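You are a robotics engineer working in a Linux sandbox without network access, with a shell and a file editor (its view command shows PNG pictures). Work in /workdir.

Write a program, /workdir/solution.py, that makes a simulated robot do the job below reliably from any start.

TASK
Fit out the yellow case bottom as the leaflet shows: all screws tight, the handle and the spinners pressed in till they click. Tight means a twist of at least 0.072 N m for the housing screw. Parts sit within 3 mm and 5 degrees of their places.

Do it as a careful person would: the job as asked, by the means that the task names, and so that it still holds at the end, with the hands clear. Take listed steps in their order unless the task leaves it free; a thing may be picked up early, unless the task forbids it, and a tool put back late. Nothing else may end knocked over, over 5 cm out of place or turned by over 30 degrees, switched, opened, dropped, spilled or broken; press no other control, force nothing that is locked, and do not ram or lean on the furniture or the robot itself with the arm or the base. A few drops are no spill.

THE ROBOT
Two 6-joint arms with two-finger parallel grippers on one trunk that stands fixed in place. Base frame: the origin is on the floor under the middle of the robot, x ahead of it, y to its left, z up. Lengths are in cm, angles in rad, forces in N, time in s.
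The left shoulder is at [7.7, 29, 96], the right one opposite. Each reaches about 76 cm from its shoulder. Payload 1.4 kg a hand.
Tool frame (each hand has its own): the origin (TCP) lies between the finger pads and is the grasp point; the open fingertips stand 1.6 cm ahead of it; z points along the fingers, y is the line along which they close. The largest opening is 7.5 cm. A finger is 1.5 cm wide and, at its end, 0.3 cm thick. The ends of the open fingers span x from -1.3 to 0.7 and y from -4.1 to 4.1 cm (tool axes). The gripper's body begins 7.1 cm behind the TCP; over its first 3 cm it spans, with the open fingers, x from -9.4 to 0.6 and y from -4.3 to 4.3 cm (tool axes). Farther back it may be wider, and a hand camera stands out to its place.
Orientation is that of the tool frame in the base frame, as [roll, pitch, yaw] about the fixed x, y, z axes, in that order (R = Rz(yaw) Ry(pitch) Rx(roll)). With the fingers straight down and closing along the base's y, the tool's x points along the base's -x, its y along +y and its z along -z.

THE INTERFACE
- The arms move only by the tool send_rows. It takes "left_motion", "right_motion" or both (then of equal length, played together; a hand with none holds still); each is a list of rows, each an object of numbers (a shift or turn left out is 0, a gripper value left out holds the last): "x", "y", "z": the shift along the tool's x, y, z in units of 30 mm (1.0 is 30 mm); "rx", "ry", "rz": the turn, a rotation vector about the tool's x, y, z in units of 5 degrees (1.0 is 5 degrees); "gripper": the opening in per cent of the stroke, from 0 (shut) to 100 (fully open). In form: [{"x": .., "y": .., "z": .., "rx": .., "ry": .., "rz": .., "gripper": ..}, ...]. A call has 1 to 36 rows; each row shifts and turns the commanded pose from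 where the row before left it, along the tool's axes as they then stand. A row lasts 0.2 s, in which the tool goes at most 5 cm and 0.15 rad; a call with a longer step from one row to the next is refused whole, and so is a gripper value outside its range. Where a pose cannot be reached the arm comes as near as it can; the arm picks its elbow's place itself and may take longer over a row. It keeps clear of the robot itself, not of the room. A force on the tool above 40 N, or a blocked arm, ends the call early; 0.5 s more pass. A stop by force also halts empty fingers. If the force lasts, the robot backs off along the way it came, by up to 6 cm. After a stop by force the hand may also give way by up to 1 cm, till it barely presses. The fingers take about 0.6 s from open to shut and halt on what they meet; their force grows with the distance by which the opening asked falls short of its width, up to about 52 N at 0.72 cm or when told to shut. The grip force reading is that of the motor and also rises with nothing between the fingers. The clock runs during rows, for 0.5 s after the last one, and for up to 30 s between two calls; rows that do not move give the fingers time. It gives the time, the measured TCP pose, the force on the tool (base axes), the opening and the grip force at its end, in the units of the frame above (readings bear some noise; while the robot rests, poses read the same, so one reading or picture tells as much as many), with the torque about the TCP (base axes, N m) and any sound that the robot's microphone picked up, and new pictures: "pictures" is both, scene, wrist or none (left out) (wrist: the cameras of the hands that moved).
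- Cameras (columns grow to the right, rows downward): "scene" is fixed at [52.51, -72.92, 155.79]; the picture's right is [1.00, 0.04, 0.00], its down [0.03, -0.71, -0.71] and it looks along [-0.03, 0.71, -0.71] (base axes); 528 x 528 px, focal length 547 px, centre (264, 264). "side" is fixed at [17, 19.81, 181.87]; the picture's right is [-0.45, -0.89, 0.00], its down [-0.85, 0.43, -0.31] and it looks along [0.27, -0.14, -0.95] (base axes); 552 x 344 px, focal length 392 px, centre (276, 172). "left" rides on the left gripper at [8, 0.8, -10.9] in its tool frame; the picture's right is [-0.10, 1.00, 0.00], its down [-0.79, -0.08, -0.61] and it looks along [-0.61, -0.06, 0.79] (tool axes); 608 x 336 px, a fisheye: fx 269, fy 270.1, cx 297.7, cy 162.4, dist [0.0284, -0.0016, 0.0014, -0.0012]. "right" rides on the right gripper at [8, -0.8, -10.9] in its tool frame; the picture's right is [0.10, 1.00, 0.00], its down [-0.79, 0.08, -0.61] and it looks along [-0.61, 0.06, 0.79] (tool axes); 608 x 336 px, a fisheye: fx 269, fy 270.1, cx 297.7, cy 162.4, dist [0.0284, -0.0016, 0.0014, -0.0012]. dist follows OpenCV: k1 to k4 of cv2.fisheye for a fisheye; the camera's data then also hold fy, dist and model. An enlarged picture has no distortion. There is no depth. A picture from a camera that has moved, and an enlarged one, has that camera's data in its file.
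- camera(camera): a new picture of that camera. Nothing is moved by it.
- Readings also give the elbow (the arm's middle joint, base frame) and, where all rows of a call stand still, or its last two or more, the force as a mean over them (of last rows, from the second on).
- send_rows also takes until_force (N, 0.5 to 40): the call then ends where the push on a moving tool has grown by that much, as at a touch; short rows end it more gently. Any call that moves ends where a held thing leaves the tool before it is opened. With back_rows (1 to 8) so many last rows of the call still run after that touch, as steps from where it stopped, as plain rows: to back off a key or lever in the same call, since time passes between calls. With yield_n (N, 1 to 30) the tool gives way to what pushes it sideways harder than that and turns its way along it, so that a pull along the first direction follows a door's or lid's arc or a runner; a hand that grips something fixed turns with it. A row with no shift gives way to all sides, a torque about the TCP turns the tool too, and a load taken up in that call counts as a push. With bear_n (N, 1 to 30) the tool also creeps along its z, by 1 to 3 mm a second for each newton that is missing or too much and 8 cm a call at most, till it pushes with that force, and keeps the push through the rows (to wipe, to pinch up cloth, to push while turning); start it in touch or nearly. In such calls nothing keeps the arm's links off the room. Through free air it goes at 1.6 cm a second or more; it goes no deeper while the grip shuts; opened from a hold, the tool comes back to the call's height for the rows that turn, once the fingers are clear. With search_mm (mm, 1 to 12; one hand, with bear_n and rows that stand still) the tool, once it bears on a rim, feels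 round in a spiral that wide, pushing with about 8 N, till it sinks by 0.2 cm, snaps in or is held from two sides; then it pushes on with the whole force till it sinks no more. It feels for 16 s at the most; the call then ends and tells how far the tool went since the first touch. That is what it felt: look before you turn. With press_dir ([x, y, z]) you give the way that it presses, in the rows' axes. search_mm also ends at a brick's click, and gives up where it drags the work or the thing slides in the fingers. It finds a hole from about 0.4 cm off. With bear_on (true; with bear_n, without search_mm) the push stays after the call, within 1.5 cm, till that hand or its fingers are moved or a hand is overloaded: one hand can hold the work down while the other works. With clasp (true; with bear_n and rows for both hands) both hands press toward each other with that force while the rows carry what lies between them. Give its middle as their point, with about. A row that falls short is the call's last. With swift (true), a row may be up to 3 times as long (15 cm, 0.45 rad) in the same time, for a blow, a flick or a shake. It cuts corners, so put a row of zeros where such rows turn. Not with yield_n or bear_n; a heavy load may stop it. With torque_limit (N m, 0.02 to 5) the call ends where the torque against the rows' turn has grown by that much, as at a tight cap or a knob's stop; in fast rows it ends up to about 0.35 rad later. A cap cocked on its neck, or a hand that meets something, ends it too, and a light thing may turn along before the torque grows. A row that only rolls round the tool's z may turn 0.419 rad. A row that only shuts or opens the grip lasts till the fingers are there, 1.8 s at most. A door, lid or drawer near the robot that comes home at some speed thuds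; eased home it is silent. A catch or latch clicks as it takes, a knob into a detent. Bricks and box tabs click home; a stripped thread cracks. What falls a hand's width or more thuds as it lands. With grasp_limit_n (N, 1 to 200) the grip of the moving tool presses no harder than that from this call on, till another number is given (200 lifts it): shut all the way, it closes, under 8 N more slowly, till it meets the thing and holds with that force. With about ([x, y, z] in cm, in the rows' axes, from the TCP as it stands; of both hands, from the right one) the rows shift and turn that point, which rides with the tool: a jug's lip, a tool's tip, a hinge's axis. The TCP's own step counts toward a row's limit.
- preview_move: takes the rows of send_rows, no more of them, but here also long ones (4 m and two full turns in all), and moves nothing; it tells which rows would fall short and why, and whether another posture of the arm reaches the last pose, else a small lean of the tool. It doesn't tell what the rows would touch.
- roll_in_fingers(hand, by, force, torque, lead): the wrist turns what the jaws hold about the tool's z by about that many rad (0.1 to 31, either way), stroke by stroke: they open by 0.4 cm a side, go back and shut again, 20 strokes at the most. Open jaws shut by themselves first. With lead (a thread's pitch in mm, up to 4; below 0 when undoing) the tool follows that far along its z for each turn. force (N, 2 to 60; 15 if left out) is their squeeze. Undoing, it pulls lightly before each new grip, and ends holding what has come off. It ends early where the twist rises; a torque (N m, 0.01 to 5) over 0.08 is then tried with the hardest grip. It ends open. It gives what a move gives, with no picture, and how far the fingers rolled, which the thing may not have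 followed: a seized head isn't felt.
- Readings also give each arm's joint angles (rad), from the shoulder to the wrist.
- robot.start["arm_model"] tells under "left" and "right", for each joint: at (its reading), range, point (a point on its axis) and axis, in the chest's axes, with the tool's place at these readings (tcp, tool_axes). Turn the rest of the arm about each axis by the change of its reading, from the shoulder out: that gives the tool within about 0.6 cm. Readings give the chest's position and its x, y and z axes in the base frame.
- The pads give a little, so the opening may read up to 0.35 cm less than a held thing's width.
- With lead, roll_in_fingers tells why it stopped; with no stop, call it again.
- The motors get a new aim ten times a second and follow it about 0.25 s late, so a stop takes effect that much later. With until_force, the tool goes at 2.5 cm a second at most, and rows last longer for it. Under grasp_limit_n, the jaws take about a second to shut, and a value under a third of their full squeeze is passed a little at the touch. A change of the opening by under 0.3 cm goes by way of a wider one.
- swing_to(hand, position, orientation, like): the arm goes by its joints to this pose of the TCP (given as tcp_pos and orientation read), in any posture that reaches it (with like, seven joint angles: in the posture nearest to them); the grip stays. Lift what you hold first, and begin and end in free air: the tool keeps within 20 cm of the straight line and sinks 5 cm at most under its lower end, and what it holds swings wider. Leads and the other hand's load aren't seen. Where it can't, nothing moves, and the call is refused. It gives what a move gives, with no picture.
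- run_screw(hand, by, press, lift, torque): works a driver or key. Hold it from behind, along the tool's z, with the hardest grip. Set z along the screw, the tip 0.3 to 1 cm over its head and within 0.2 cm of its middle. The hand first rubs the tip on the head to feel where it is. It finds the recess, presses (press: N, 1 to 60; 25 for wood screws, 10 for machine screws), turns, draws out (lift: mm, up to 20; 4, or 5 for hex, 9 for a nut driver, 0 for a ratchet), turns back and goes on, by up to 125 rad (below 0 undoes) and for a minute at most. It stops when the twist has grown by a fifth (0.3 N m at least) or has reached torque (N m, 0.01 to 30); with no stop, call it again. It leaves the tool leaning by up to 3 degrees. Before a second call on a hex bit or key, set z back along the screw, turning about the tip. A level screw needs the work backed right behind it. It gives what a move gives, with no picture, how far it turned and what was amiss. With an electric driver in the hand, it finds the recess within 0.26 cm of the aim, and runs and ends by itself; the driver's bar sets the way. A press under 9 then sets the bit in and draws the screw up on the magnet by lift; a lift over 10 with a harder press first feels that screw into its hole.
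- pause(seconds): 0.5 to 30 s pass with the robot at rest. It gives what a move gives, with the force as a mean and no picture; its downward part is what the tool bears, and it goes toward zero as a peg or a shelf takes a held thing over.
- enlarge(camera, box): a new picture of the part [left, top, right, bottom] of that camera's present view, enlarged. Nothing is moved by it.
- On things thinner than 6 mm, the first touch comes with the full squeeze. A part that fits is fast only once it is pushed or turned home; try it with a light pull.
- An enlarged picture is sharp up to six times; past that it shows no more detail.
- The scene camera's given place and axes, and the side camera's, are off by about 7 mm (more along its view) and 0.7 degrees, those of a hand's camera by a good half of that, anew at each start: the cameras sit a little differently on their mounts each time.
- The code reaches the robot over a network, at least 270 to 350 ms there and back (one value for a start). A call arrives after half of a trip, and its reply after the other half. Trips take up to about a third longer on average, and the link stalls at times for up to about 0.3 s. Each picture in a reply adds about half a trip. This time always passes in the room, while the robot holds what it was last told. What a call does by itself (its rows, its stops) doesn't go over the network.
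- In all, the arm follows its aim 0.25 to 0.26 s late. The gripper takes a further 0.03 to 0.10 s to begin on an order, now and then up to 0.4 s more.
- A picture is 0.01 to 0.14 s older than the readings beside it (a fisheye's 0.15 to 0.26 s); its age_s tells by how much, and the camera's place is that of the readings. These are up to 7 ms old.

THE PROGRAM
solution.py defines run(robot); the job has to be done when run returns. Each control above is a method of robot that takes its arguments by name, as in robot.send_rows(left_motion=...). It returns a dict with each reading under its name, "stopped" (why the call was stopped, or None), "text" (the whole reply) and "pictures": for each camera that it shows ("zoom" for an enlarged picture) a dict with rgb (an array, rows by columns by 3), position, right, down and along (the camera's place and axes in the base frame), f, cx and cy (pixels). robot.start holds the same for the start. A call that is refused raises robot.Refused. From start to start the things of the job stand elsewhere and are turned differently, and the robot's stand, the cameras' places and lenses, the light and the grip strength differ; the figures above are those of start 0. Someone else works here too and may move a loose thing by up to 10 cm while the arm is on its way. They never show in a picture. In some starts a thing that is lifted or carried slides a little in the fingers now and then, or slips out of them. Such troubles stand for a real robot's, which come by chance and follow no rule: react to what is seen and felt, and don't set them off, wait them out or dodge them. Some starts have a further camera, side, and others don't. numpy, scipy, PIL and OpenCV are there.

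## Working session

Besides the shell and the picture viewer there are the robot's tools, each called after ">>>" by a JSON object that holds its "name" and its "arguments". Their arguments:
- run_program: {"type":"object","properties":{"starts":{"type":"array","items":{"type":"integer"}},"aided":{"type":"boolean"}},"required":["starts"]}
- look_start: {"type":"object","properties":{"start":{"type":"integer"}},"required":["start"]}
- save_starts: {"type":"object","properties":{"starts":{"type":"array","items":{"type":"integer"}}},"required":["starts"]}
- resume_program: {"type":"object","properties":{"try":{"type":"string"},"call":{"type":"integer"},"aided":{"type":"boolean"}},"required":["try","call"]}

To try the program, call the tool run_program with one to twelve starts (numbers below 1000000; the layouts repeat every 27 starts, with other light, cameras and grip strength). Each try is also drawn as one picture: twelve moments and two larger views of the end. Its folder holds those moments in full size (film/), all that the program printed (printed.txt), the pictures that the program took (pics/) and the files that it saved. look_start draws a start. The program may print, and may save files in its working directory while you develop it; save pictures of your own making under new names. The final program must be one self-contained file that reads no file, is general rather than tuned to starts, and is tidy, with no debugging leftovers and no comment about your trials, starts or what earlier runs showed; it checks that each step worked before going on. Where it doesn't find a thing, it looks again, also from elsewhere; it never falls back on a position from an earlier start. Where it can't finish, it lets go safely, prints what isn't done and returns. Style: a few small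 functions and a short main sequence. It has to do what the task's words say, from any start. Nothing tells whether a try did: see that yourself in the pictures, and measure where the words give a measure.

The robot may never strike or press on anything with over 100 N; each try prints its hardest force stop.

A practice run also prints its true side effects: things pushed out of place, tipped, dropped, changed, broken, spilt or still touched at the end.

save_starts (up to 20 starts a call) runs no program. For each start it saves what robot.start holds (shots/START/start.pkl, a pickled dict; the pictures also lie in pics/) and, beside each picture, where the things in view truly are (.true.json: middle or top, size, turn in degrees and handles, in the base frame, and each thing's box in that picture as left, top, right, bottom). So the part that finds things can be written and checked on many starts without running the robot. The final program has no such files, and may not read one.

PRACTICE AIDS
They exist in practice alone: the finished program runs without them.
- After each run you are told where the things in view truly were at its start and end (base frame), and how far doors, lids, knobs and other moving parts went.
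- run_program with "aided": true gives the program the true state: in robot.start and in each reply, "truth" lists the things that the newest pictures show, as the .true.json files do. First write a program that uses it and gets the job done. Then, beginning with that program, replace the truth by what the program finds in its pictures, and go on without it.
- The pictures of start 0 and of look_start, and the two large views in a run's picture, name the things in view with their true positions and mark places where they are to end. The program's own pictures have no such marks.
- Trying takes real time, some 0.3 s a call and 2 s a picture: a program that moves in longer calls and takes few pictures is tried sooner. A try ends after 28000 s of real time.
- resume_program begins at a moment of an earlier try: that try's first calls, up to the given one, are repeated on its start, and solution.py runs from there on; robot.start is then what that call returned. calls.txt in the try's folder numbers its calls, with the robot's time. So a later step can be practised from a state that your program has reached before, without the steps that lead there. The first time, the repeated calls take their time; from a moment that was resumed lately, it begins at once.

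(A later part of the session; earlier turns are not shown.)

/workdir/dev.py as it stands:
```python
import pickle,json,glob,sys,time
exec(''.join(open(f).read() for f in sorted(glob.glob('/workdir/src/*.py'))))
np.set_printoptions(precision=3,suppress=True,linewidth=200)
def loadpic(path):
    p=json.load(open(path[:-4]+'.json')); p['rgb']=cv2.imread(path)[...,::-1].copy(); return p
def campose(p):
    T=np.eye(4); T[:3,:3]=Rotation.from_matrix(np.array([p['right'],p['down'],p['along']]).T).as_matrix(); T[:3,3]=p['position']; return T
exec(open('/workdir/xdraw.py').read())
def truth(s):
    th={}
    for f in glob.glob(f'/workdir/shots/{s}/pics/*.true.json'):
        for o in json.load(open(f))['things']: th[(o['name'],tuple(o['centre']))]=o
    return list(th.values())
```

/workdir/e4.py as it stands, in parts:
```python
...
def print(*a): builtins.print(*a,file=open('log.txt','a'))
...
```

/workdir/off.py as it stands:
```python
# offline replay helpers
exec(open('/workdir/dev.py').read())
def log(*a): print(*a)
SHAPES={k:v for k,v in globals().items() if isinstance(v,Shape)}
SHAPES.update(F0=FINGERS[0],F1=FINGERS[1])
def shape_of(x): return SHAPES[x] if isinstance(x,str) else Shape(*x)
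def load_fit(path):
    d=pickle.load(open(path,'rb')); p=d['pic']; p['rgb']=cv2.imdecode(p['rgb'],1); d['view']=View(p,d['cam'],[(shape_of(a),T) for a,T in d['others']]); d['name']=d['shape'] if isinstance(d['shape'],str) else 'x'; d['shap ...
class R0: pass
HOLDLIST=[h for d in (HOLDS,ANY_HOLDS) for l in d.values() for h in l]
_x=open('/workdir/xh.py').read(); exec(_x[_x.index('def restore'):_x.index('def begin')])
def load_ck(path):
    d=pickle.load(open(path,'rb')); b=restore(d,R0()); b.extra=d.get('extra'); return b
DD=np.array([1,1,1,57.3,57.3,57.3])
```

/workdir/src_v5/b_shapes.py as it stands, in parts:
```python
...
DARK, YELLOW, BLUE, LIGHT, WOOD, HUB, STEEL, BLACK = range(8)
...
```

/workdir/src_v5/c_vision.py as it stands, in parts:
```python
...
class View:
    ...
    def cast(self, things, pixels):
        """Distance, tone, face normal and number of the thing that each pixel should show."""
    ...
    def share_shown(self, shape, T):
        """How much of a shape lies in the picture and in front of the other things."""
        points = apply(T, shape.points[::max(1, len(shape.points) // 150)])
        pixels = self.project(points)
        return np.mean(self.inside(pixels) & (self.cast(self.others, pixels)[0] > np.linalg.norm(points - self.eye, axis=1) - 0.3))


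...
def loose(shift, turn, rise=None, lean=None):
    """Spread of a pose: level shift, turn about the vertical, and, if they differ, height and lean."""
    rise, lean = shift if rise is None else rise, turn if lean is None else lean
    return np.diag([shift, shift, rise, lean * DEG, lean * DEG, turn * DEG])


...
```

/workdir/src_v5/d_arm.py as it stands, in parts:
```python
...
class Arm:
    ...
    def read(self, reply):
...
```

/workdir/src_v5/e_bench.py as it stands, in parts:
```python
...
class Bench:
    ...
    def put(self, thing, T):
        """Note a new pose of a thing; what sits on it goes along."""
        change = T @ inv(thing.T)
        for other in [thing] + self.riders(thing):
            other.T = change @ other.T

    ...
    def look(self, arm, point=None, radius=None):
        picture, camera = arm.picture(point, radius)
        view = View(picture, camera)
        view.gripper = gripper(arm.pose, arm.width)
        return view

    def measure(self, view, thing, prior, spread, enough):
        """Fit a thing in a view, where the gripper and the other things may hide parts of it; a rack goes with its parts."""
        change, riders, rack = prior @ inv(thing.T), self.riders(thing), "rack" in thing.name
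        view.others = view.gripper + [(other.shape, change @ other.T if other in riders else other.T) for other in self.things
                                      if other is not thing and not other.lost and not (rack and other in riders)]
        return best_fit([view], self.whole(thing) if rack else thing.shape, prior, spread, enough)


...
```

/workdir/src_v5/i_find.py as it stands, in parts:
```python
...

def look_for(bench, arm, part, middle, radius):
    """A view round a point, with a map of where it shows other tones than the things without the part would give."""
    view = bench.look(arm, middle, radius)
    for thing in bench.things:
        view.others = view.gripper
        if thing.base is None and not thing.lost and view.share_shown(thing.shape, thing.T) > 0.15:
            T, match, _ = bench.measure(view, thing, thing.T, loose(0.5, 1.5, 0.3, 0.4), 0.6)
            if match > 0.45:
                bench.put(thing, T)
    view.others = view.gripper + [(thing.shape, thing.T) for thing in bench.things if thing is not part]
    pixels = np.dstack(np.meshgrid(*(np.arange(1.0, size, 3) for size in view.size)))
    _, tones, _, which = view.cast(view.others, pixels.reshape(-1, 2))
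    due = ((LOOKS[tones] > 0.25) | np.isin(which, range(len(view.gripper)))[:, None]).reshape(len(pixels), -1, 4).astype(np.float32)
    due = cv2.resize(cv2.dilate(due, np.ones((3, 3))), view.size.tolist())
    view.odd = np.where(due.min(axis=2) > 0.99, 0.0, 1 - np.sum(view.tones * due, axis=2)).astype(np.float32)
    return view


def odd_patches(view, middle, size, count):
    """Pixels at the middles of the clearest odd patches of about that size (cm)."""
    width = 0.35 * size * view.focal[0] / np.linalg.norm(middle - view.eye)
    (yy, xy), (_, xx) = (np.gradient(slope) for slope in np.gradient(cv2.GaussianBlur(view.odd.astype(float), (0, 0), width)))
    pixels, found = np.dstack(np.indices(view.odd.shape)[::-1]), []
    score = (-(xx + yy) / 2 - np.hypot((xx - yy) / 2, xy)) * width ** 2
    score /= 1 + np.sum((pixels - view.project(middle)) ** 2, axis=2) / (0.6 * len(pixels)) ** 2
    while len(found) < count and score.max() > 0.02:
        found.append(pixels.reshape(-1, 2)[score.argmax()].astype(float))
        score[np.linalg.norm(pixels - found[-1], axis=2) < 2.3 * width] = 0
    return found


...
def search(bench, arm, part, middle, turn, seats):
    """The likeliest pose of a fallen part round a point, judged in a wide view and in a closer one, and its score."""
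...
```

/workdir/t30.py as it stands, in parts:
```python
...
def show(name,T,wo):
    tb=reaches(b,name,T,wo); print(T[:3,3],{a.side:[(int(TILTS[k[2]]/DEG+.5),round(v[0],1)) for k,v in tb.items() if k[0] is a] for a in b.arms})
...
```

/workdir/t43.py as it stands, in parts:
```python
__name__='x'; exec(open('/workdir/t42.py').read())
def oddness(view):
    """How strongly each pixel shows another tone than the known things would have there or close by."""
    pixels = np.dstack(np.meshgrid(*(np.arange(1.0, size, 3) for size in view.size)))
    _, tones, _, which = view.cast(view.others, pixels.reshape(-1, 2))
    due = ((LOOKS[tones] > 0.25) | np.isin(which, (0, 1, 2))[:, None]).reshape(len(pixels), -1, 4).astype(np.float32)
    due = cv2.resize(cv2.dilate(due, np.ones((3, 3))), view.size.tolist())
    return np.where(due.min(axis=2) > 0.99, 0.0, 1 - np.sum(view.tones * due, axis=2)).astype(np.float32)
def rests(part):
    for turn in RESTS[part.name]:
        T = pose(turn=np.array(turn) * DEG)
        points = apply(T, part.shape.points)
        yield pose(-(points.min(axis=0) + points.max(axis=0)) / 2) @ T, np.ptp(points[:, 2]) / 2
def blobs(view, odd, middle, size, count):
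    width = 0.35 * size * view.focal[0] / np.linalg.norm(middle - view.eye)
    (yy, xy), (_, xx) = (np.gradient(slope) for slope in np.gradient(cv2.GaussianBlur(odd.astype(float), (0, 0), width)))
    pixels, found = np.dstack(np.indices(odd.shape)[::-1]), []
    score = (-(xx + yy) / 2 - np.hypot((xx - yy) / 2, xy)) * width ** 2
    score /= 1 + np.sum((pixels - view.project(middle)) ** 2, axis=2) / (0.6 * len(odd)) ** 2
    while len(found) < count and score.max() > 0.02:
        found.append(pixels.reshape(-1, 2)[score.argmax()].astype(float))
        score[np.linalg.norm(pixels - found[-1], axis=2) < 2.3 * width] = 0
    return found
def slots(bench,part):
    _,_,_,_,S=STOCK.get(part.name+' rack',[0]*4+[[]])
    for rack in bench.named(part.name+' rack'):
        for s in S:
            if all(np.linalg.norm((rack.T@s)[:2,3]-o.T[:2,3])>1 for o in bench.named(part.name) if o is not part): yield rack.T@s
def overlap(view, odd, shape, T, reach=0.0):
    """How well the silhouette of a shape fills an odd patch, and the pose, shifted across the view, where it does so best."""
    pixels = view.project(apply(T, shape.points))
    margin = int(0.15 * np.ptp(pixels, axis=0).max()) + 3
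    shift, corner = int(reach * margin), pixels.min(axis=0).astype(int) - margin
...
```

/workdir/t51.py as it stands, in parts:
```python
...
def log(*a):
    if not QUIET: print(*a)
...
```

View /workdir/pics/m.png

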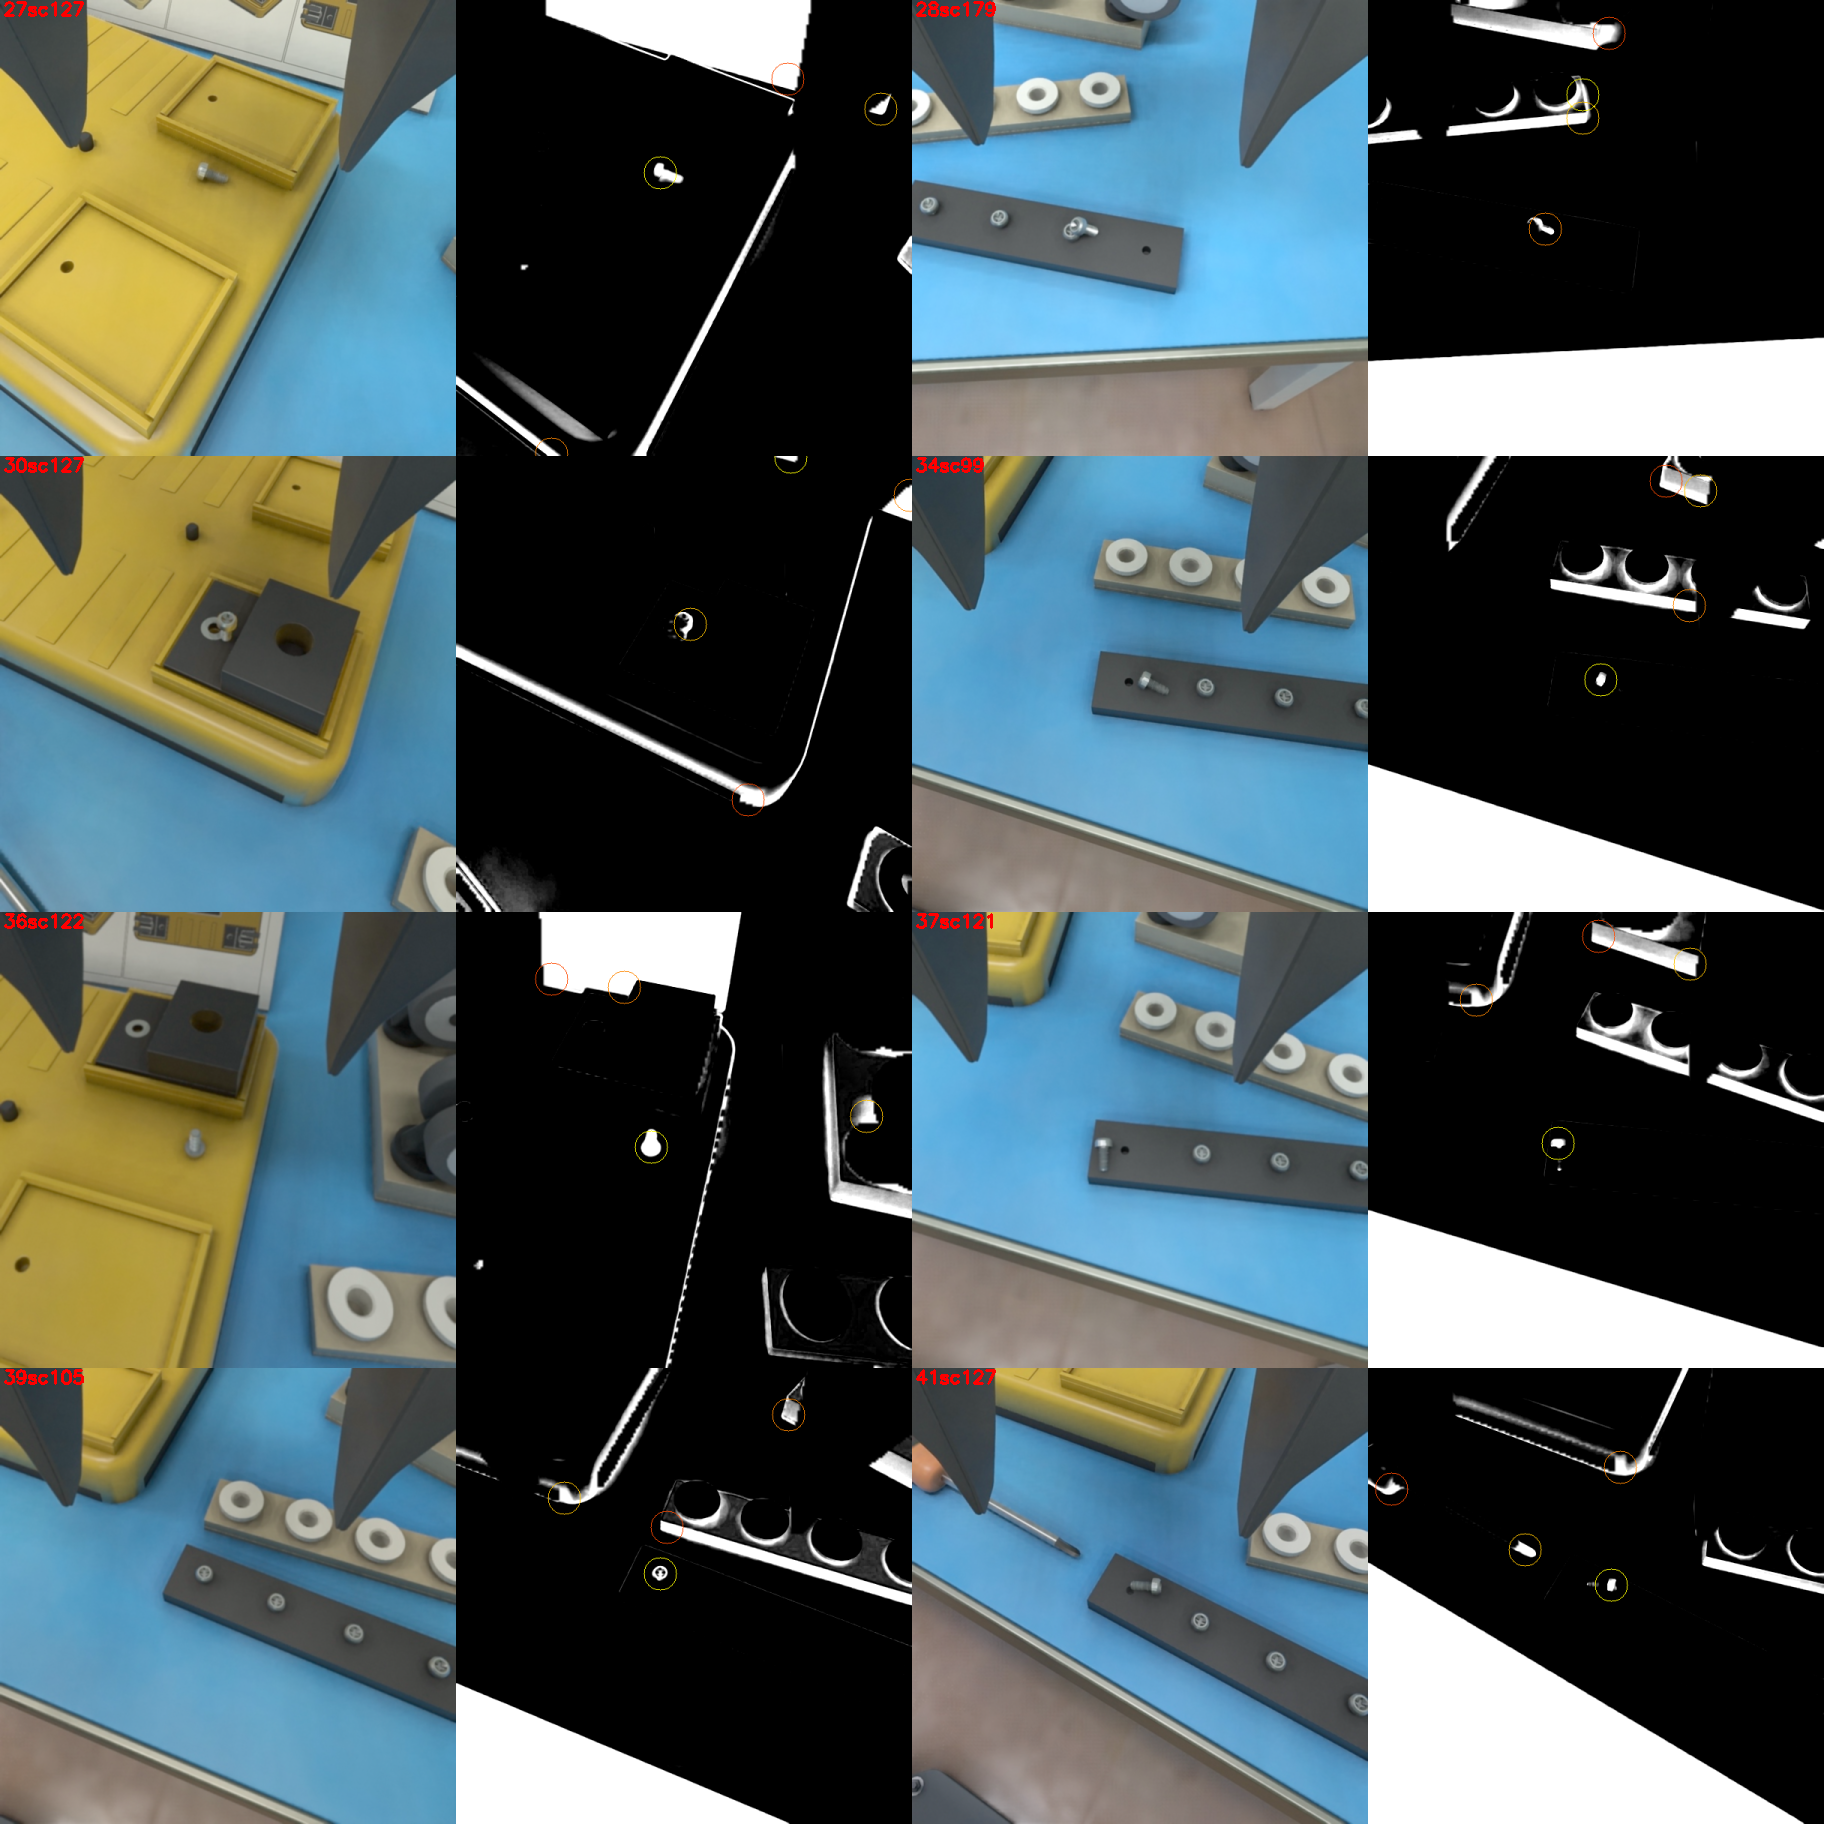

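```bash
cd /workdir; python3 - <<'E'
p='src/i_find.py'; s=open(p).read()
old=s[s.index('def look_for'):s.index('def odd_patches')]
new='''def oddness(view):
    """How much each pixel differs, from 0 to 1, from the usual colour of the face that it should show."""
    pixels, total = np.dstack(np.meshgrid(*(np.arange(1.0, size, 3) for size in view.size))), view.rgb.sum(axis=2) + 40
    _, tones, normals, which = view.cast(view.others, pixels.reshape(-1, 2))
    faces = np.unique(np.c_[which, tones, np.round(1.5 * normals)], axis=0, return_inverse=True)[1].ravel()
    colours = np.dstack([np.log(total), (view.rgb[..., 0] - view.rgb[..., 2]) / total, np.zeros_like(total)])
    seen, fair = colours[1::3, 1::3].reshape(-1, 3), (which >= 0) | (view.tones[1::3, 1::3, BLUE].ravel() > 0.5)
    usual = np.zeros_like(seen)
    for face in np.unique(faces[fair]):
        usual[faces == face] = np.median(seen[fair & (faces == face)], axis=0)
    usual[:, 2] = np.isin(which, range(len(view.gripper)))
    low, high = (cv2.resize(spread(usual.reshape(len(pixels), -1, 3), np.ones((3, 3))), view.size.tolist()) for spread in (cv2.erode, cv2.dilate))
    beyond = np.maximum((colours - high) / (0.2, 0.1, 1), (low - colours) / (0.7, 0.1, 1)).max(axis=2)
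    return (np.clip(2 * beyond - 1.3, 0, 1) * (1 - high[..., 2])).astype(np.float32)


def look_for(bench, arm, part, middle, radius):
    """A view round a point, with a map of where it differs from what the things without the part would give."""
    view = bench.look(arm, middle, radius)
    for thing in bench.things:
        view.others = view.gripper
        if thing.base is None and not thing.lost and view.share_shown(thing.shape, thing.T) > 0.1:
            T, match, _ = bench.measure(view, thing, thing.T, loose(0.5, 1.5, 0.3, 0.4), 0.6)
            if match > 0.45:
                bench.put(thing, T)
    view.others = view.gripper + [(thing.shape, thing.T) for thing in bench.things if thing is not part]
    view.odd = oddness(view)
    return view


'''
s=s.replace(old,new)
open(p,'w').write(s)
E
python3 t51.py screw 28sc179 34sc99 36sc122 37sc121 41sc127 39sc105 30sc127 31sc148
```

```text
(no output)
```

View /workdir/pics/m.png

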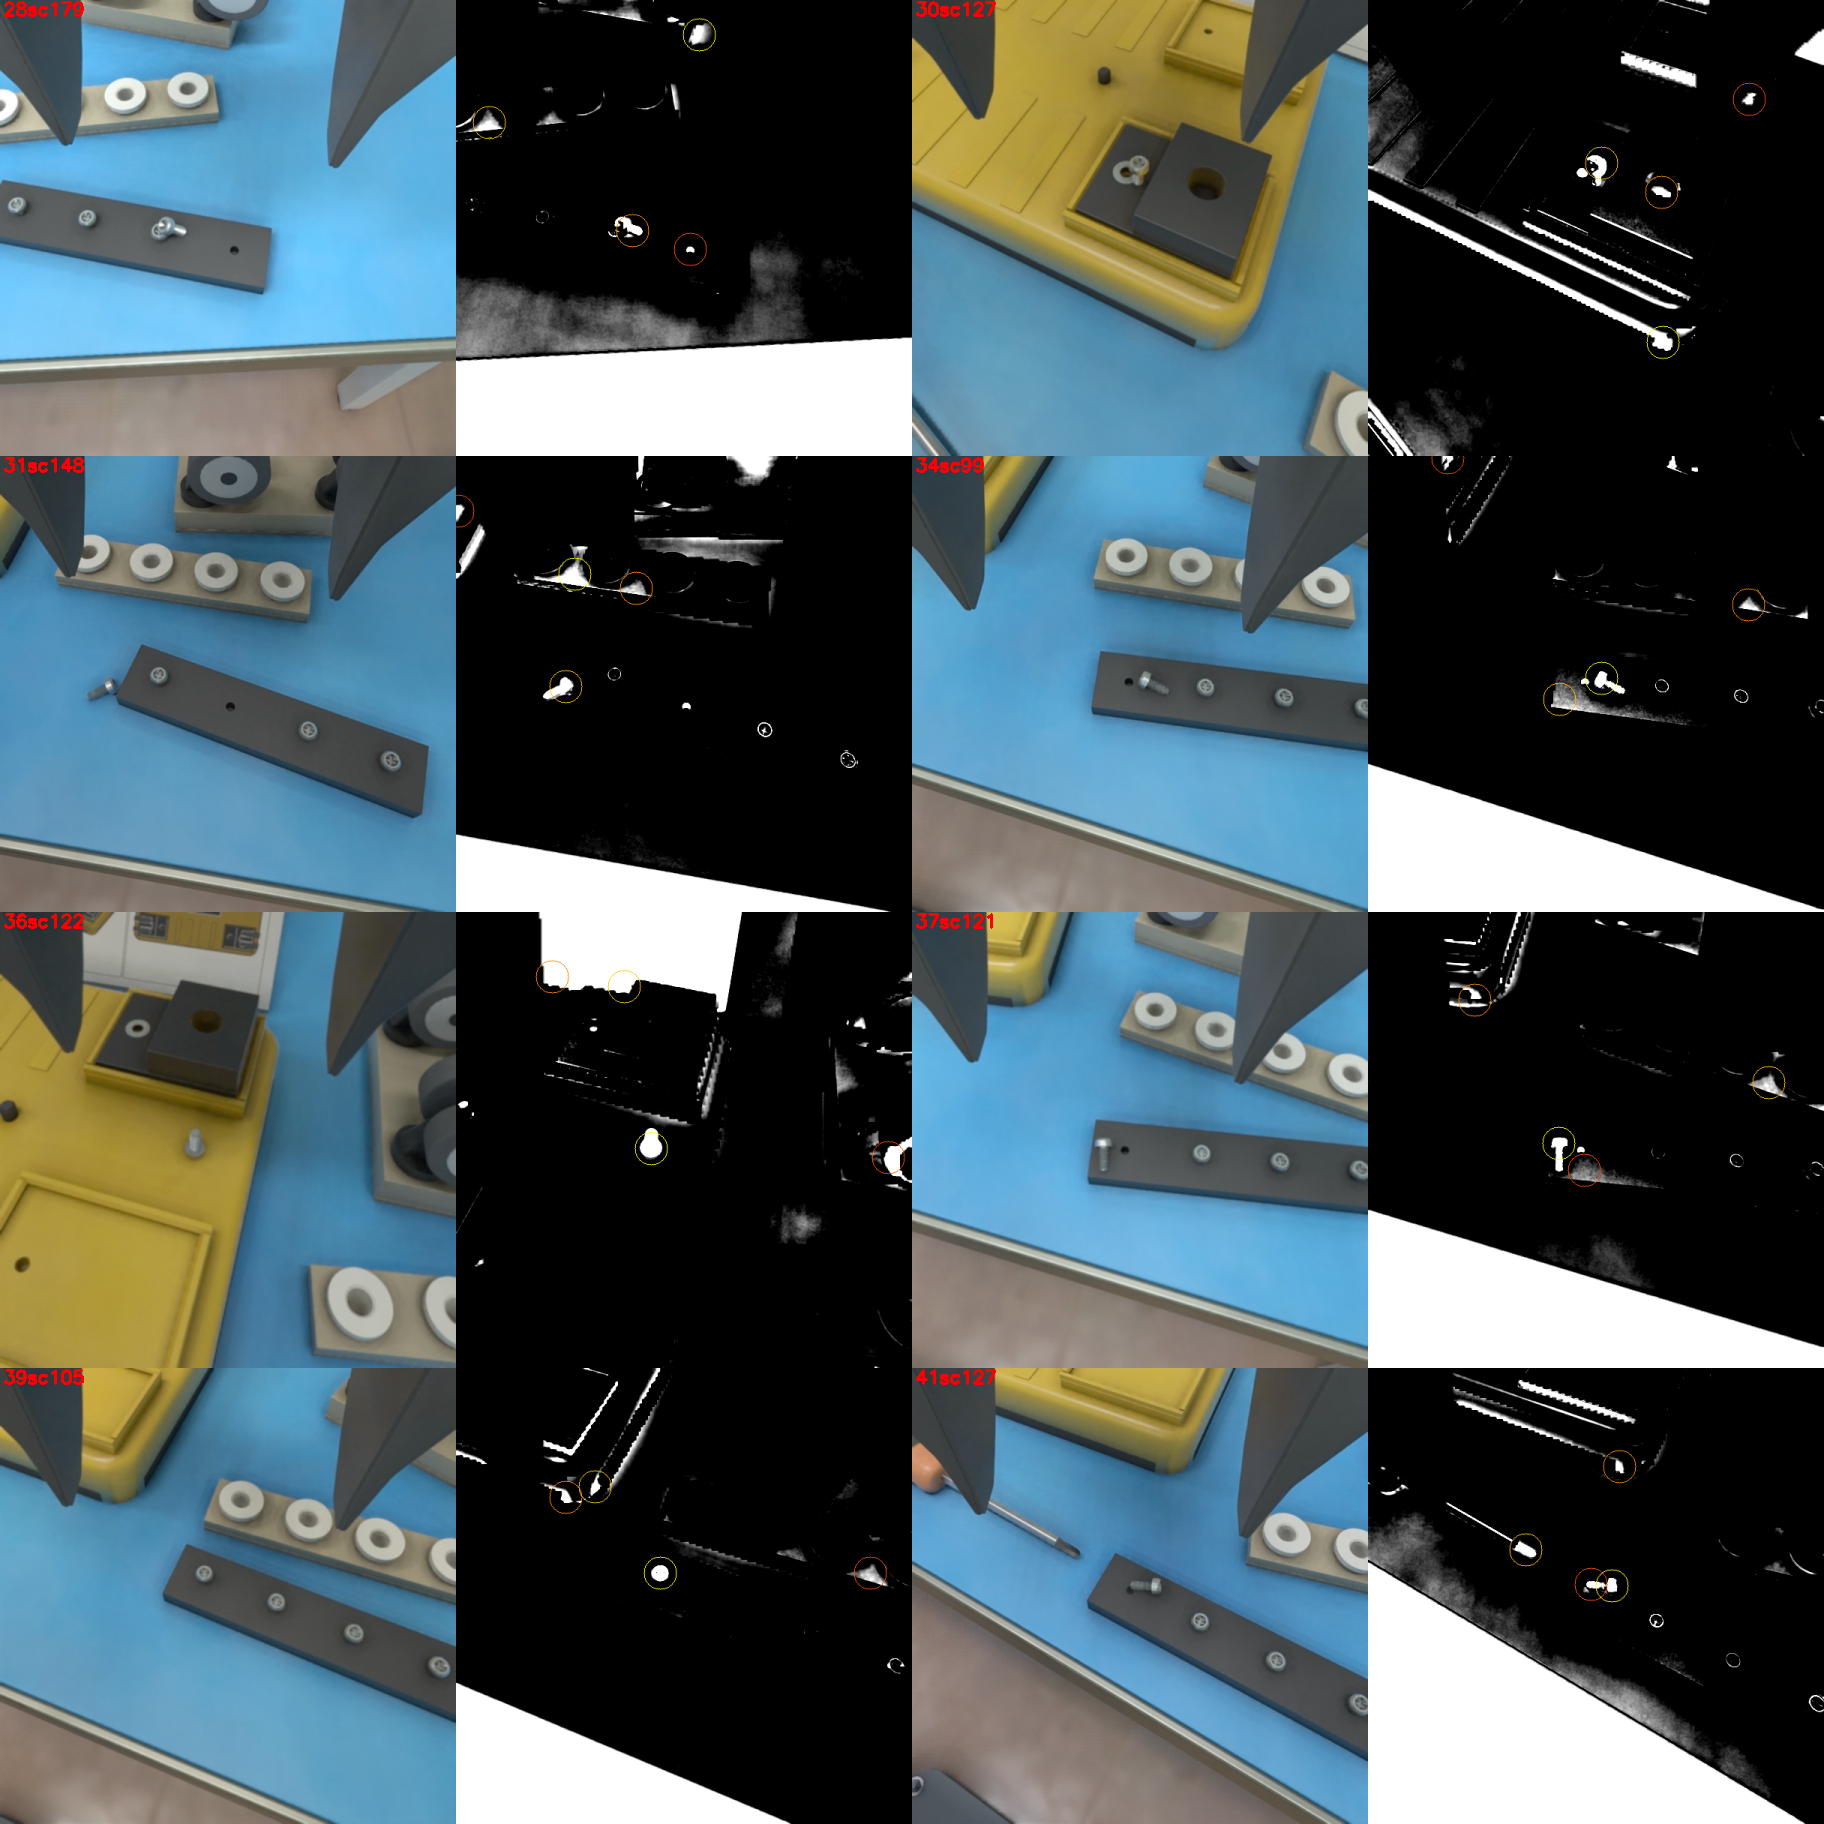

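```bash
cd /workdir; for s in runs/036_*; do echo $s $(grep -c "^found" $s/log.txt) $(grep "^found screwdriver" $s/log.txt); done; python3 - <<'E'
__name__='x'; exec(open('/workdir/off.py').read())
for s in range(17):
    try: print(s,[(o['centre'],o['yaw'],o['size']) for o in truth(s) if 'driver' in o['name']][:1], [(o['centre'],o['yaw']) for o in truth(s) if 'case' in o['name']][:1])
    except Exception as e: print(s,e)
E
```

```text
runs/036_start27 8
runs/036_start28 8
runs/036_start29 9 found screwdriver [38.8 -0.23 74.06] -88.05865093872028
runs/036_start30 9 found screwdriver [37.19 -1.88 74.22] -98.31265552789677
runs/036_start31 9 found screwdriver [37.63 5.59 74.11] -92.72305481012823
runs/036_start32 8
runs/036_start34 8
runs/036_start35 9 found screwdriver [37.94 -5.06 74.28] -103.26897868598833
runs/036_start36 8
runs/036_start37 8
runs/036_start39 8
runs/036_start41 9 found screwdriver [37.46 -2.06 74.25] -91.77184765300173
0 [] [([54.6, 3.3, 76.6], -92.0)]
1 [] [([57.4, 1.7, 76.6], -91.0)]
2 [] [([56.5, 3.6, 76.6], -90.0)]
3 [] [([55.2, 2.4, 76.6], -83.0)]
4 [] [([56.1, 3.3, 76.6], -93.0)]
5 [] [([56.1, 1.2, 76.6], -90.0)]
6 [] [([54.7, 2.8, 76.6], -92.0)]
7 [([41.5, 2.5, 75.5], -89.0, [20.4, 3.4, 3.1])] [([56.7, 4.1, 76.6], -94.0)]
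8 [] [([56.9, 1.0, 76.6], -90.0)]
9 [([38.5, -7.3, 75.5], -91.0, [20.4, 3.4, 3.1])] [([54.6, -9.5, 76.6], -95.0)]
10 [] [([55.1, 2.1, 76.6], -84.0)]
11 [] [([55.0, 2.2, 76.6], -89.0)]
12 [([38.2, 4.6, 75.5], -82.0, [20.4, 3.4, 3.1])] [([55.2, 2.3, 76.6], -93.0)]
13 [] [([55.7, 1.4, 76.6], -92.0)]
14 [] [([54.7, 2.1, 76.6], -85.0)]
15 [] [([54.6, -0.3, 76.6], -91.0)]
16 [([37.0, 2.3, 75.5], -98.0, [20.4, 3.4, 3.1])] [([54.4, 2.6, 76.6], -90.0)]
```

```bash
cd /workdir; awk '/^FOUND/{p=1} p{print} /^INSTALLED screw/{exit}' runs/036_start32/log.txt | grep -v "glide\|TEXT\|CHECKP" | cut -c1-170 | head -70
```

```text
FOUND 3.24 [61.46 10.2  80.65] lean 3 in None
plan screw [61.46 10.2  80.65] -> [61.3  10.73 80.18] housing goal left Hold tilt 36 tool z [ 0.56 -0.1  -0.82] [ 0.58 -0.12 -0.81] incline -0.04 cost 2.60
   fit055 SCREW t=275 m=0.66 d [-0.06  0.32 -0.13  2.09  1.38 -0.11] sd [0.14 0.02 0.09] 0.9s
   fit056 SCREW t=280 m=0.54 d [-0.08 -0.1  -0.03  0.24  0.27 -0.01] sd [0.13 0.02 0.07] 3.7s
    lower: left 1.15 -> 0.43 F [-4.5  0.9  0.6]
    lower: left 0.43 -> 0.22 F [-1.3 -0.7 -0.7]
    lower: left 0.22 -> 0.17 F [-0.5 -0.1  0.2]
    lower: left 0.17 -> 0.17 F [-0.1  0.3  0.7]
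   at part [ 0.07 -0.05 -0.08  0.2   0.82 -0.27]
   closed 0.81 [ 0.08 -0.1  -0.02  0.3   0.81 -0.27] 27.3
    lift [-0.07  0.16 -0.27  0.02  0.11  0.17] F [-4.   1.1 -0.6] w 0.81
   fit057 SCREW t=306 m=0.67 d [ 0.25 -0.1  -0.14  3.48  0.73 -4.49] sd [0.08 0.02 0.04] 0.6s
    held screw change [ 0.25 -0.1  -0.14  3.47  0.72 -4.47] w 0.81
   fit058 CASE t=309 m=0.61 d [ 0.08  0.4   0.05  0.   -0.11  0.17] sd [0.06 0.02 0.06] 5.8s
   fit059 HOUSING t=309 m=0.90 d [ 0.01  0.06 -0.   -0.19  0.2   0.36] sd [0.02 0.01 0.01] 1.3s
   fit060 SCREW t=309 m=0.59 d [ 0.08  0.08  0.04 -2.28 -1.85  0.08] sd [0.07 0.02 0.03] 5.6s
    held screw change [ 0.08  0.08  0.04 -2.27 -1.84  0.08] w 0.81
   fit061 CASE t=316 m=0.69 d [-0.14 -0.17 -0.04  0.07 -0.08 -0.1 ] sd [0.04 0.01 0.04] 0.4s
   fit062 HOUSING t=316 m=0.92 d [ 0.03  0.04 -0.02 -0.23  0.31  0.23] sd [0.02 0.01 0.01] 0.3s
   fit063 SCREW t=316 m=0.65 d [ 0.   -0.02 -0.02  1.26  2.68  1.04] sd [0.07 0.02 0.03] 0.4s
    held screw change [ 0.   -0.02 -0.02  1.25  2.67  1.03] w 0.81
    lower: left 1.45 -> 0.82 F [-0.3  0.   1.1]
    lower: left 0.82 -> 0.18 F [0.7 0.3 0.5]
    lower: left 0.18 -> 0.15 F [-1.8  1.   2. ]
    lower: left 0.15 -> 0.15 F [0.  0.1 1.8]
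   entered? [0.08 0.02 0.22 0.36 0.84 0.06] depth 0.47
   entered? [0.08 0.02 0.22 0.36 0.84 0.06] depth 0.47
    bear (0, 0, -3) [ 0.12 -0.1   0.15  0.14  0.01  0.04] F [-0.9  0.   3.4] w 0.81
   press 3 N: over seat 0.17 clicks 0
    bear (0, 0, -6) [ 0.08  0.05  0.07  0.08 -0.09  0.12] F [-0.7  1.5  4.9] w 0.81
   press 6 N: over seat 0.04 clicks 0
    bear (0, 0, -1) [ 0.15 -0.05  0.21  0.02 -0.12 -0.02] F [-2.5 -0.2  1.7] w 0.81
   fit064 CASE t=337 m=0.74 d [-0.01  0.06 -0.04  0.05  0.03  0.04] sd [0.05 0.02 0.04] 0.8s
   fit065 HOUSING t=337 m=0.74 d [ 0.11  0.02 -0.03 -0.14 -0.11  0.15] sd [0.02 0.01 0.01] 1.3s
   fit066 SCREW t=337 m=0.56 d [-0.   -0.02 -0.01  1.35 -0.64 -0.31] sd [0.1  0.02 0.04] 6.7s
    held screw change [-0.   -0.02 -0.01  1.34 -0.64 -0.31] w 0.81
  SEATED screw over seat 0.26 seen 0.29 clicks 0
TROUBLE the screw doesn't go home
    lift [-0.01  0.04 -0.38  0.06  0.34  0.12] F [-2.3  1.4 -0.4] w 0.81
   fit067 SCREW t=346 m=0.59 d [ 0.29 -0.08 -0.1  -1.11 -0.46  1.74] sd [0.09 0.02 0.04] 5.0s
    held screw change [ 0.29 -0.08 -0.1  -1.1  -0.45  1.74] w 0.81
way on (array([61.33, 11.04, 80.01]), True)
   fit068 CASE t=350 m=0.70 d [-0.01 -0.18  0.06  0.05 -0.23 -0.14] sd [0.06 0.01 0.05] 1.3s
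   fit069 HOUSING t=350 m=0.91 d [ 0.12  0.02 -0.01 -0.28  0.23  0.39] sd [0.02 0.01 0.01] 1.2s
   fit070 SCREW t=350 m=0.61 d [ 0.04 -0.01 -0.04 -0.02  0.18 -0.59] sd [0.07 0.01 0.03] 0.6s
    held screw change [ 0.04 -0.01 -0.04 -0.02  0.18 -0.59] w 0.81
   fit071 CASE t=355 m=0.74 d [ 0.01  0.15 -0.02  0.05  0.12  0.1 ] sd [0.05 0.01 0.04] 1.1s
   fit072 HOUSING t=355 m=0.90 d [ 0.15  0.02 -0.03 -0.24  0.25  0.4 ] sd [0.02 0.01 0.01] 1.7s
   fit073 SCREW t=355 m=0.62 d [ 0.04  0.01 -0.    0.31 -0.43 -0.06] sd [0.07 0.01 0.03] 0.6s
    held screw change [ 0.04  0.01 -0.    0.31 -0.43 -0.06] w 0.81
    lower: left 1.43 -> 0.51 F [-4.6  1.4 -0.4]
    lower: left 0.51 -> 0.14 F [-3.1  1.1  0.4]
    lower: left 0.14 -> 0.01 F [-2.6  0.   1.2]
   entered? [-0.13  0.08  0.08  0.27  1.21  0.11] depth 0.47
   entered? [-0.13  0.08  0.08  0.27  1.21  0.11] depth 0.47
    bear (0, 0, -3) [-0.14  0.04  0.13  0.13  0.7   0.06] F [ 0.5 -0.2  4. ] w 0.81
   press 3 N: over seat 0.01 clicks 0
    bear (0, 0, -6) [-0.19  0.1   0.04 -0.01  0.81 -0.03] F [-0.7 -0.5  6.2] w 0.81
   press 6 N: over seat -0.15 clicks 0
    bear (0, 0, -6) [-0.2   0.07  0.19  0.03  0.76 -0.06] F [-0.5  0.6  7. ] w 0.81
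   press 6 N: over seat -0.16 clicks 0
    bear (0, 0, -1) [ 0.11  0.04  0.19 -0.01 -0.23 -0.12] F [-2.9  0.7  0.8] w 0.81
   fit074 CASE t=383 m=0.68 d [ 0.01  0.11 -0.06 -0.02  0.11  0.08] sd [0.05 0.01 0.04] 1.6s
   fit075 HOUSING t=383 m=0.82 d [ 0.15  0.02 -0.03 -0.43  0.02  0.26] sd [0.03 0.01 0.01] 1.8s
   fit076 SCREW t=383 m=0.54 d [ 0.01 -0.    0.   -0.32  0.01  0.06] sd [0.11 0.01 0.05] 4.6s
    held screw change [ 0.01 -0.    0.   -0.32  0.01  0.06] w 0.81
  SEATED screw over seat 0.05 seen 0.12 clicks 0
    lift [ 0.18 -0.01 -0.11 -0.18 -0.17  0.04] F [-0.9  0.7 -0.8] w 1.67
   TRUTH case bottom [56.1, 1.3, 76.6] -90.0 0 [74.0, 79.2]
   TRUTH housing screw [61.5, 10.8, 80.1] -24.0 0 [79.3, 80.9]
```

```bash
cd /workdir; cat > t52.py <<'E'
import re,glob,numpy as np,sys
np.set_printoptions(precision=2,suppress=True,linewidth=200)
name=sys.argv[1]
for dd in sorted(glob.glob('runs/03[3-9]_*')):
    L=open(dd+'/log.txt').read().split('\n'); cur=None
    for l in L:
        if l.startswith('plan '+name):
            cur=dict(plan=l,ch=[],ent=[],press=[])
            z=re.search(r'tool z \[([^\]]*)\] \[([^\]]*)\]',l)
            cur['z']=[np.array(z[k].split(),float) for k in (1,2)] if z else None
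        elif cur is None: continue
        elif l.startswith('    held '+name): cur['ch'].append(np.array(re.search(r'\[([^\]]*)\]',l)[1].split(),float))
        elif l.startswith('   entered?'): cur['ent'].append(np.array(re.search(r'\[([^\]]*)\]',l)[1].split(),float))
        elif l.startswith('    bear (0, 0, -2.5)'): cur['press'].append(1)
        elif l.startswith(('  SEATED','  STAGED','TROUBLE')):
            if cur['z'] and cur['ch']:
                h=[z[:2]/np.linalg.norm(z[:2]) for z in cur['z']]
                print(dd[5:],'Any' if 'AnyHold' in cur['plan'] else '   ',re.search(r'tilt (-?\d+)',cur['plan'])[1],'fwd',np.array([c[:2]@h[min(i,1)] for i,c in enumerate(cur['ch'])]),'z',np.array([c[2] for c in cur['ch']]),'bears',len(cur['press']),'last',cur['ent'] and np.array([cur['ent'][-1][:2]@h[1],cur['ent'][-1][2]]).tolist().__repr__()[:5],l[:50])
            cur=None
E
python3 t52.py screw | cut -c1-200
```

```text
Traceback (most recent call last):
  File "/workdir/t52.py", line 5, in <module>
    L=open(dd+'/log.txt').read().split('\n'); cur=None
      ~~~~^^^^^^^^^^^^^^^
FileNotFoundError: [Errno 2] No such file or directory: 'runs/034_start2/log.txt'
```

```bash
cd /workdir; sed -i "s#glob.glob('runs/03\[3-9\]_\*')#glob.glob('runs/03[35-9]_*')#" t52.py; python3 t52.py screw | cut -c1-200; grep -h -A22 "^plan screw" runs/033_start7/log.txt | head -40 | cut -c1-150
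```

```text
036_start27     36 fwd [-0.01] z [-0.12] bears 0 last [] TROUBLE forced drop
036_start27 Any -30 fwd [ 0.1   0.01 -0.02  0.03] z [ 0.09  0.06 -0.    0.04] bears 0 last [-0.0   SEATED screw over seat -0.07 seen 0.01 clicks 0
036_start28     21 fwd [0.] z [-0.02] bears 0 last [] TROUBLE forced drop
036_start28     24 fwd [ 0.22  0.04  0.01  0.01 -0.01] z [-0.14 -0.04 -0.01  0.02  0.01] bears 1 last [-0.1   SEATED screw over seat -0.24 seen -0.17 clicks 0
036_start29     36 fwd [0.06] z [-0.05] bears 0 last [] TROUBLE forced drop
036_start29 Any 48 fwd [-0.06  0.01  0.04 -0.02] z [-0.13 -0.02  0.04 -0.03] bears 0 last [-0.1   SEATED screw over seat -0.06 seen -0.05 clicks 0
036_start30     21 fwd [-0.01] z [-0.03] bears 0 last [] TROUBLE forced drop
036_start31     39 fwd [-0.03] z [0.03] bears 0 last [] TROUBLE forced drop
036_start32     33 fwd [0.01] z [0.05] bears 0 last [] TROUBLE forced drop
036_start32     36 fwd [0.26 0.06 0.   0.  ] z [-0.14  0.04 -0.02 -0.01] bears 0 last [0.07   SEATED screw over seat 0.26 seen 0.29 clicks 0
036_start34     39 fwd [0.05] z [0.02] bears 0 last [] TROUBLE forced drop
036_start36     27 fwd [-0.1] z [-0.05] bears 0 last [] TROUBLE forced drop
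036_start37     39 fwd [0.06] z [-0.09] bears 0 last [] TROUBLE forced drop
036_start37 Any 54 fwd [-0.02  0.01  0.    0.01] z [-0.1  -0.03  0.    0.02] bears 0 last [-0.0   SEATED screw over seat -0.20 seen -0.15 clicks 0
036_start39     39 fwd [0.05] z [0.18] bears 0 last [] TROUBLE forced drop
036_start39     42 fwd [-0.06 -0.04  0.03 -0.01] z [-0.03  0.    0.    0.01] bears 0 last [-0.1   SEATED screw over seat -0.33 seen -0.30 clicks 0
036_start41     27 fwd [-0.09] z [-0.01] bears 0 last [] TROUBLE forced drop
036_start41 Any 54 fwd [ 0.28  0.08  0.03 -0.01] z [ 0.1   0.01 -0.    0.01] bears 0 last [-0.0   SEATED screw over seat -0.32 seen -0.28 clicks 0
plan screw [ 40.5  -22.03  75.83] -> [63.6  15.57 80.07] goal left tilt 39.0 headings -59.31536481275934 -11.494392490546856 cost 2.46
CHECKPOINT screw266 call 266 t 575.3
   TEXT 582.6 ['stops so far: 2, the hardest at 40 N']
   fit051 x t=583 m=0.86 d [ 0.13  0.01  0.45 -0.68  0.09 -0.18] sd [0.01 0.02 0.01] 0.2s
   fit052 SCREW t=583 m=0.60 d [-0.01  0.04  0.   -0.34 -0.21 -0.12] sd [0.04 0.08 0.06] 0.2s
   TEXT 588.1 ['stops so far: 2, the hardest at 40 N']
    glide [-0.3   0.02  0.04  0.21  1.23  0.15] q2 0.97 F [-0.2  0.3  0. ]
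   fit053 x t=588 m=0.85 d [ 0.02 -0.03  0.12 -0.03 -0.01  0.04] sd [0.01 0.03 0.01] 0.2s
   fit054 SCREW t=588 m=0.65 d [ 0.01 -0.01 -0.01  0.49  0.42 -0.03] sd [0.05 0.09 0.04] 0.2s
   TEXT 593.0 ['stops so far: 2, the hardest at 40 N']
    glide [-0.12 -0.17 -0.02  0.09  1.03  0.24] q2 0.87 F [ 0.8 -0.6  0.8]
   TEXT 596.1 ['stops so far: 2, the hardest at 40 N']
    glide [-0.13  0.4  -0.39  0.15  0.86  0.09] q2 0.93 F [ 0.7 -1.8 -0.6]
   TEXT 599.1 ['stops so far: 2, the hardest at 40 N']
    glide [-0.11 -0.01  0.15  0.21  0.57  0.02] q2 0.89 F [-1.8  1.7 -0.6]
   TEXT 602.1 ['stops so far: 2, the hardest at 40 N']
    glide [-0.07  0.24 -0.23  0.28  0.57 -0.06] q2 0.91 F [-0.4  2.  -0.6]
   TEXT 603.6 ['stops so far: 2, the hardest at 40 N']
    lower: left 0.67 -> 0.64 F [-2.2  2.1 -0.6]
   TEXT 605.0 ['stops so far: 2, the hardest at 40 N']
    lower: left 0.64 -> 0.28 F [-0.3  1.   0.4]
   TEXT 606.4 ['stops so far: 2, the hardest at 40 N']
    lower: left 0.28 -> 0.11 F [-0.9  0.3  0.1]
--
plan screw [ 42.86 -33.82  76.48] -> [51.96 15.34 80.26] goal right tilt 42.0 headings 20.548817829801013 47.22495558898401 cost 2.76
CHECKPOINT screw448 call 448 t 1049.5
   TEXT 1052.4 ['stops so far: 2, the hardest at 40 N']
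   TEXT 1056.6 ['stops so far: 2, the hardest at 40 N']
   TEXT 1057.6 ['stops so far: 2, the hardest at 40 N']
   TEXT 1059.0 ['stops so far: 2, the hardest at 40 N']
   TEXT 1062.3 ['stops so far: 2, the hardest at 40 N']
   fit113 x t=1062 m=0.75 d [ 0.2  -0.07 -0.32 -0.13 -0.12  0.85] sd [0.02 0.01 0.01] 1.1s
   fit114 SCREW t=1062 m=0.52 d [ 0.03  0.01  0.03  0.02 -0.12 -0.04] sd [0.08 0.04 0.05] 0.5s
   TEXT 1069.0 ['stops so far: 2, the hardest at 40 N']
    glide [ 0.2  -0.14  0.04 -0.25 -0.39 -0.32] q2 2.45 F [-0.7  0.2  0.3]
   fit115 x t=1069 m=0.75 d [ 0.05 -0.15 -0.06 -0.08  0.02 -0.15] sd [0.02 0.01 0.01] 0.3s
   fit116 SCREW t=1069 m=0.34 d [ 0.03  0.    0.03 -0.11  0.06  0.05] sd [0.09 0.04 0.04] 0.6s
   TEXT 1074.4 ['stops so far: 2, the hardest at 40 N']
    glide [ 0.02 -0.02 -0.06 -0.01  0.3   0.26] q2 2.42 F [-0.5  0.2  0.2]
   TEXT 1075.8 ['stops so far: 2, the hardest at 40 N']
```

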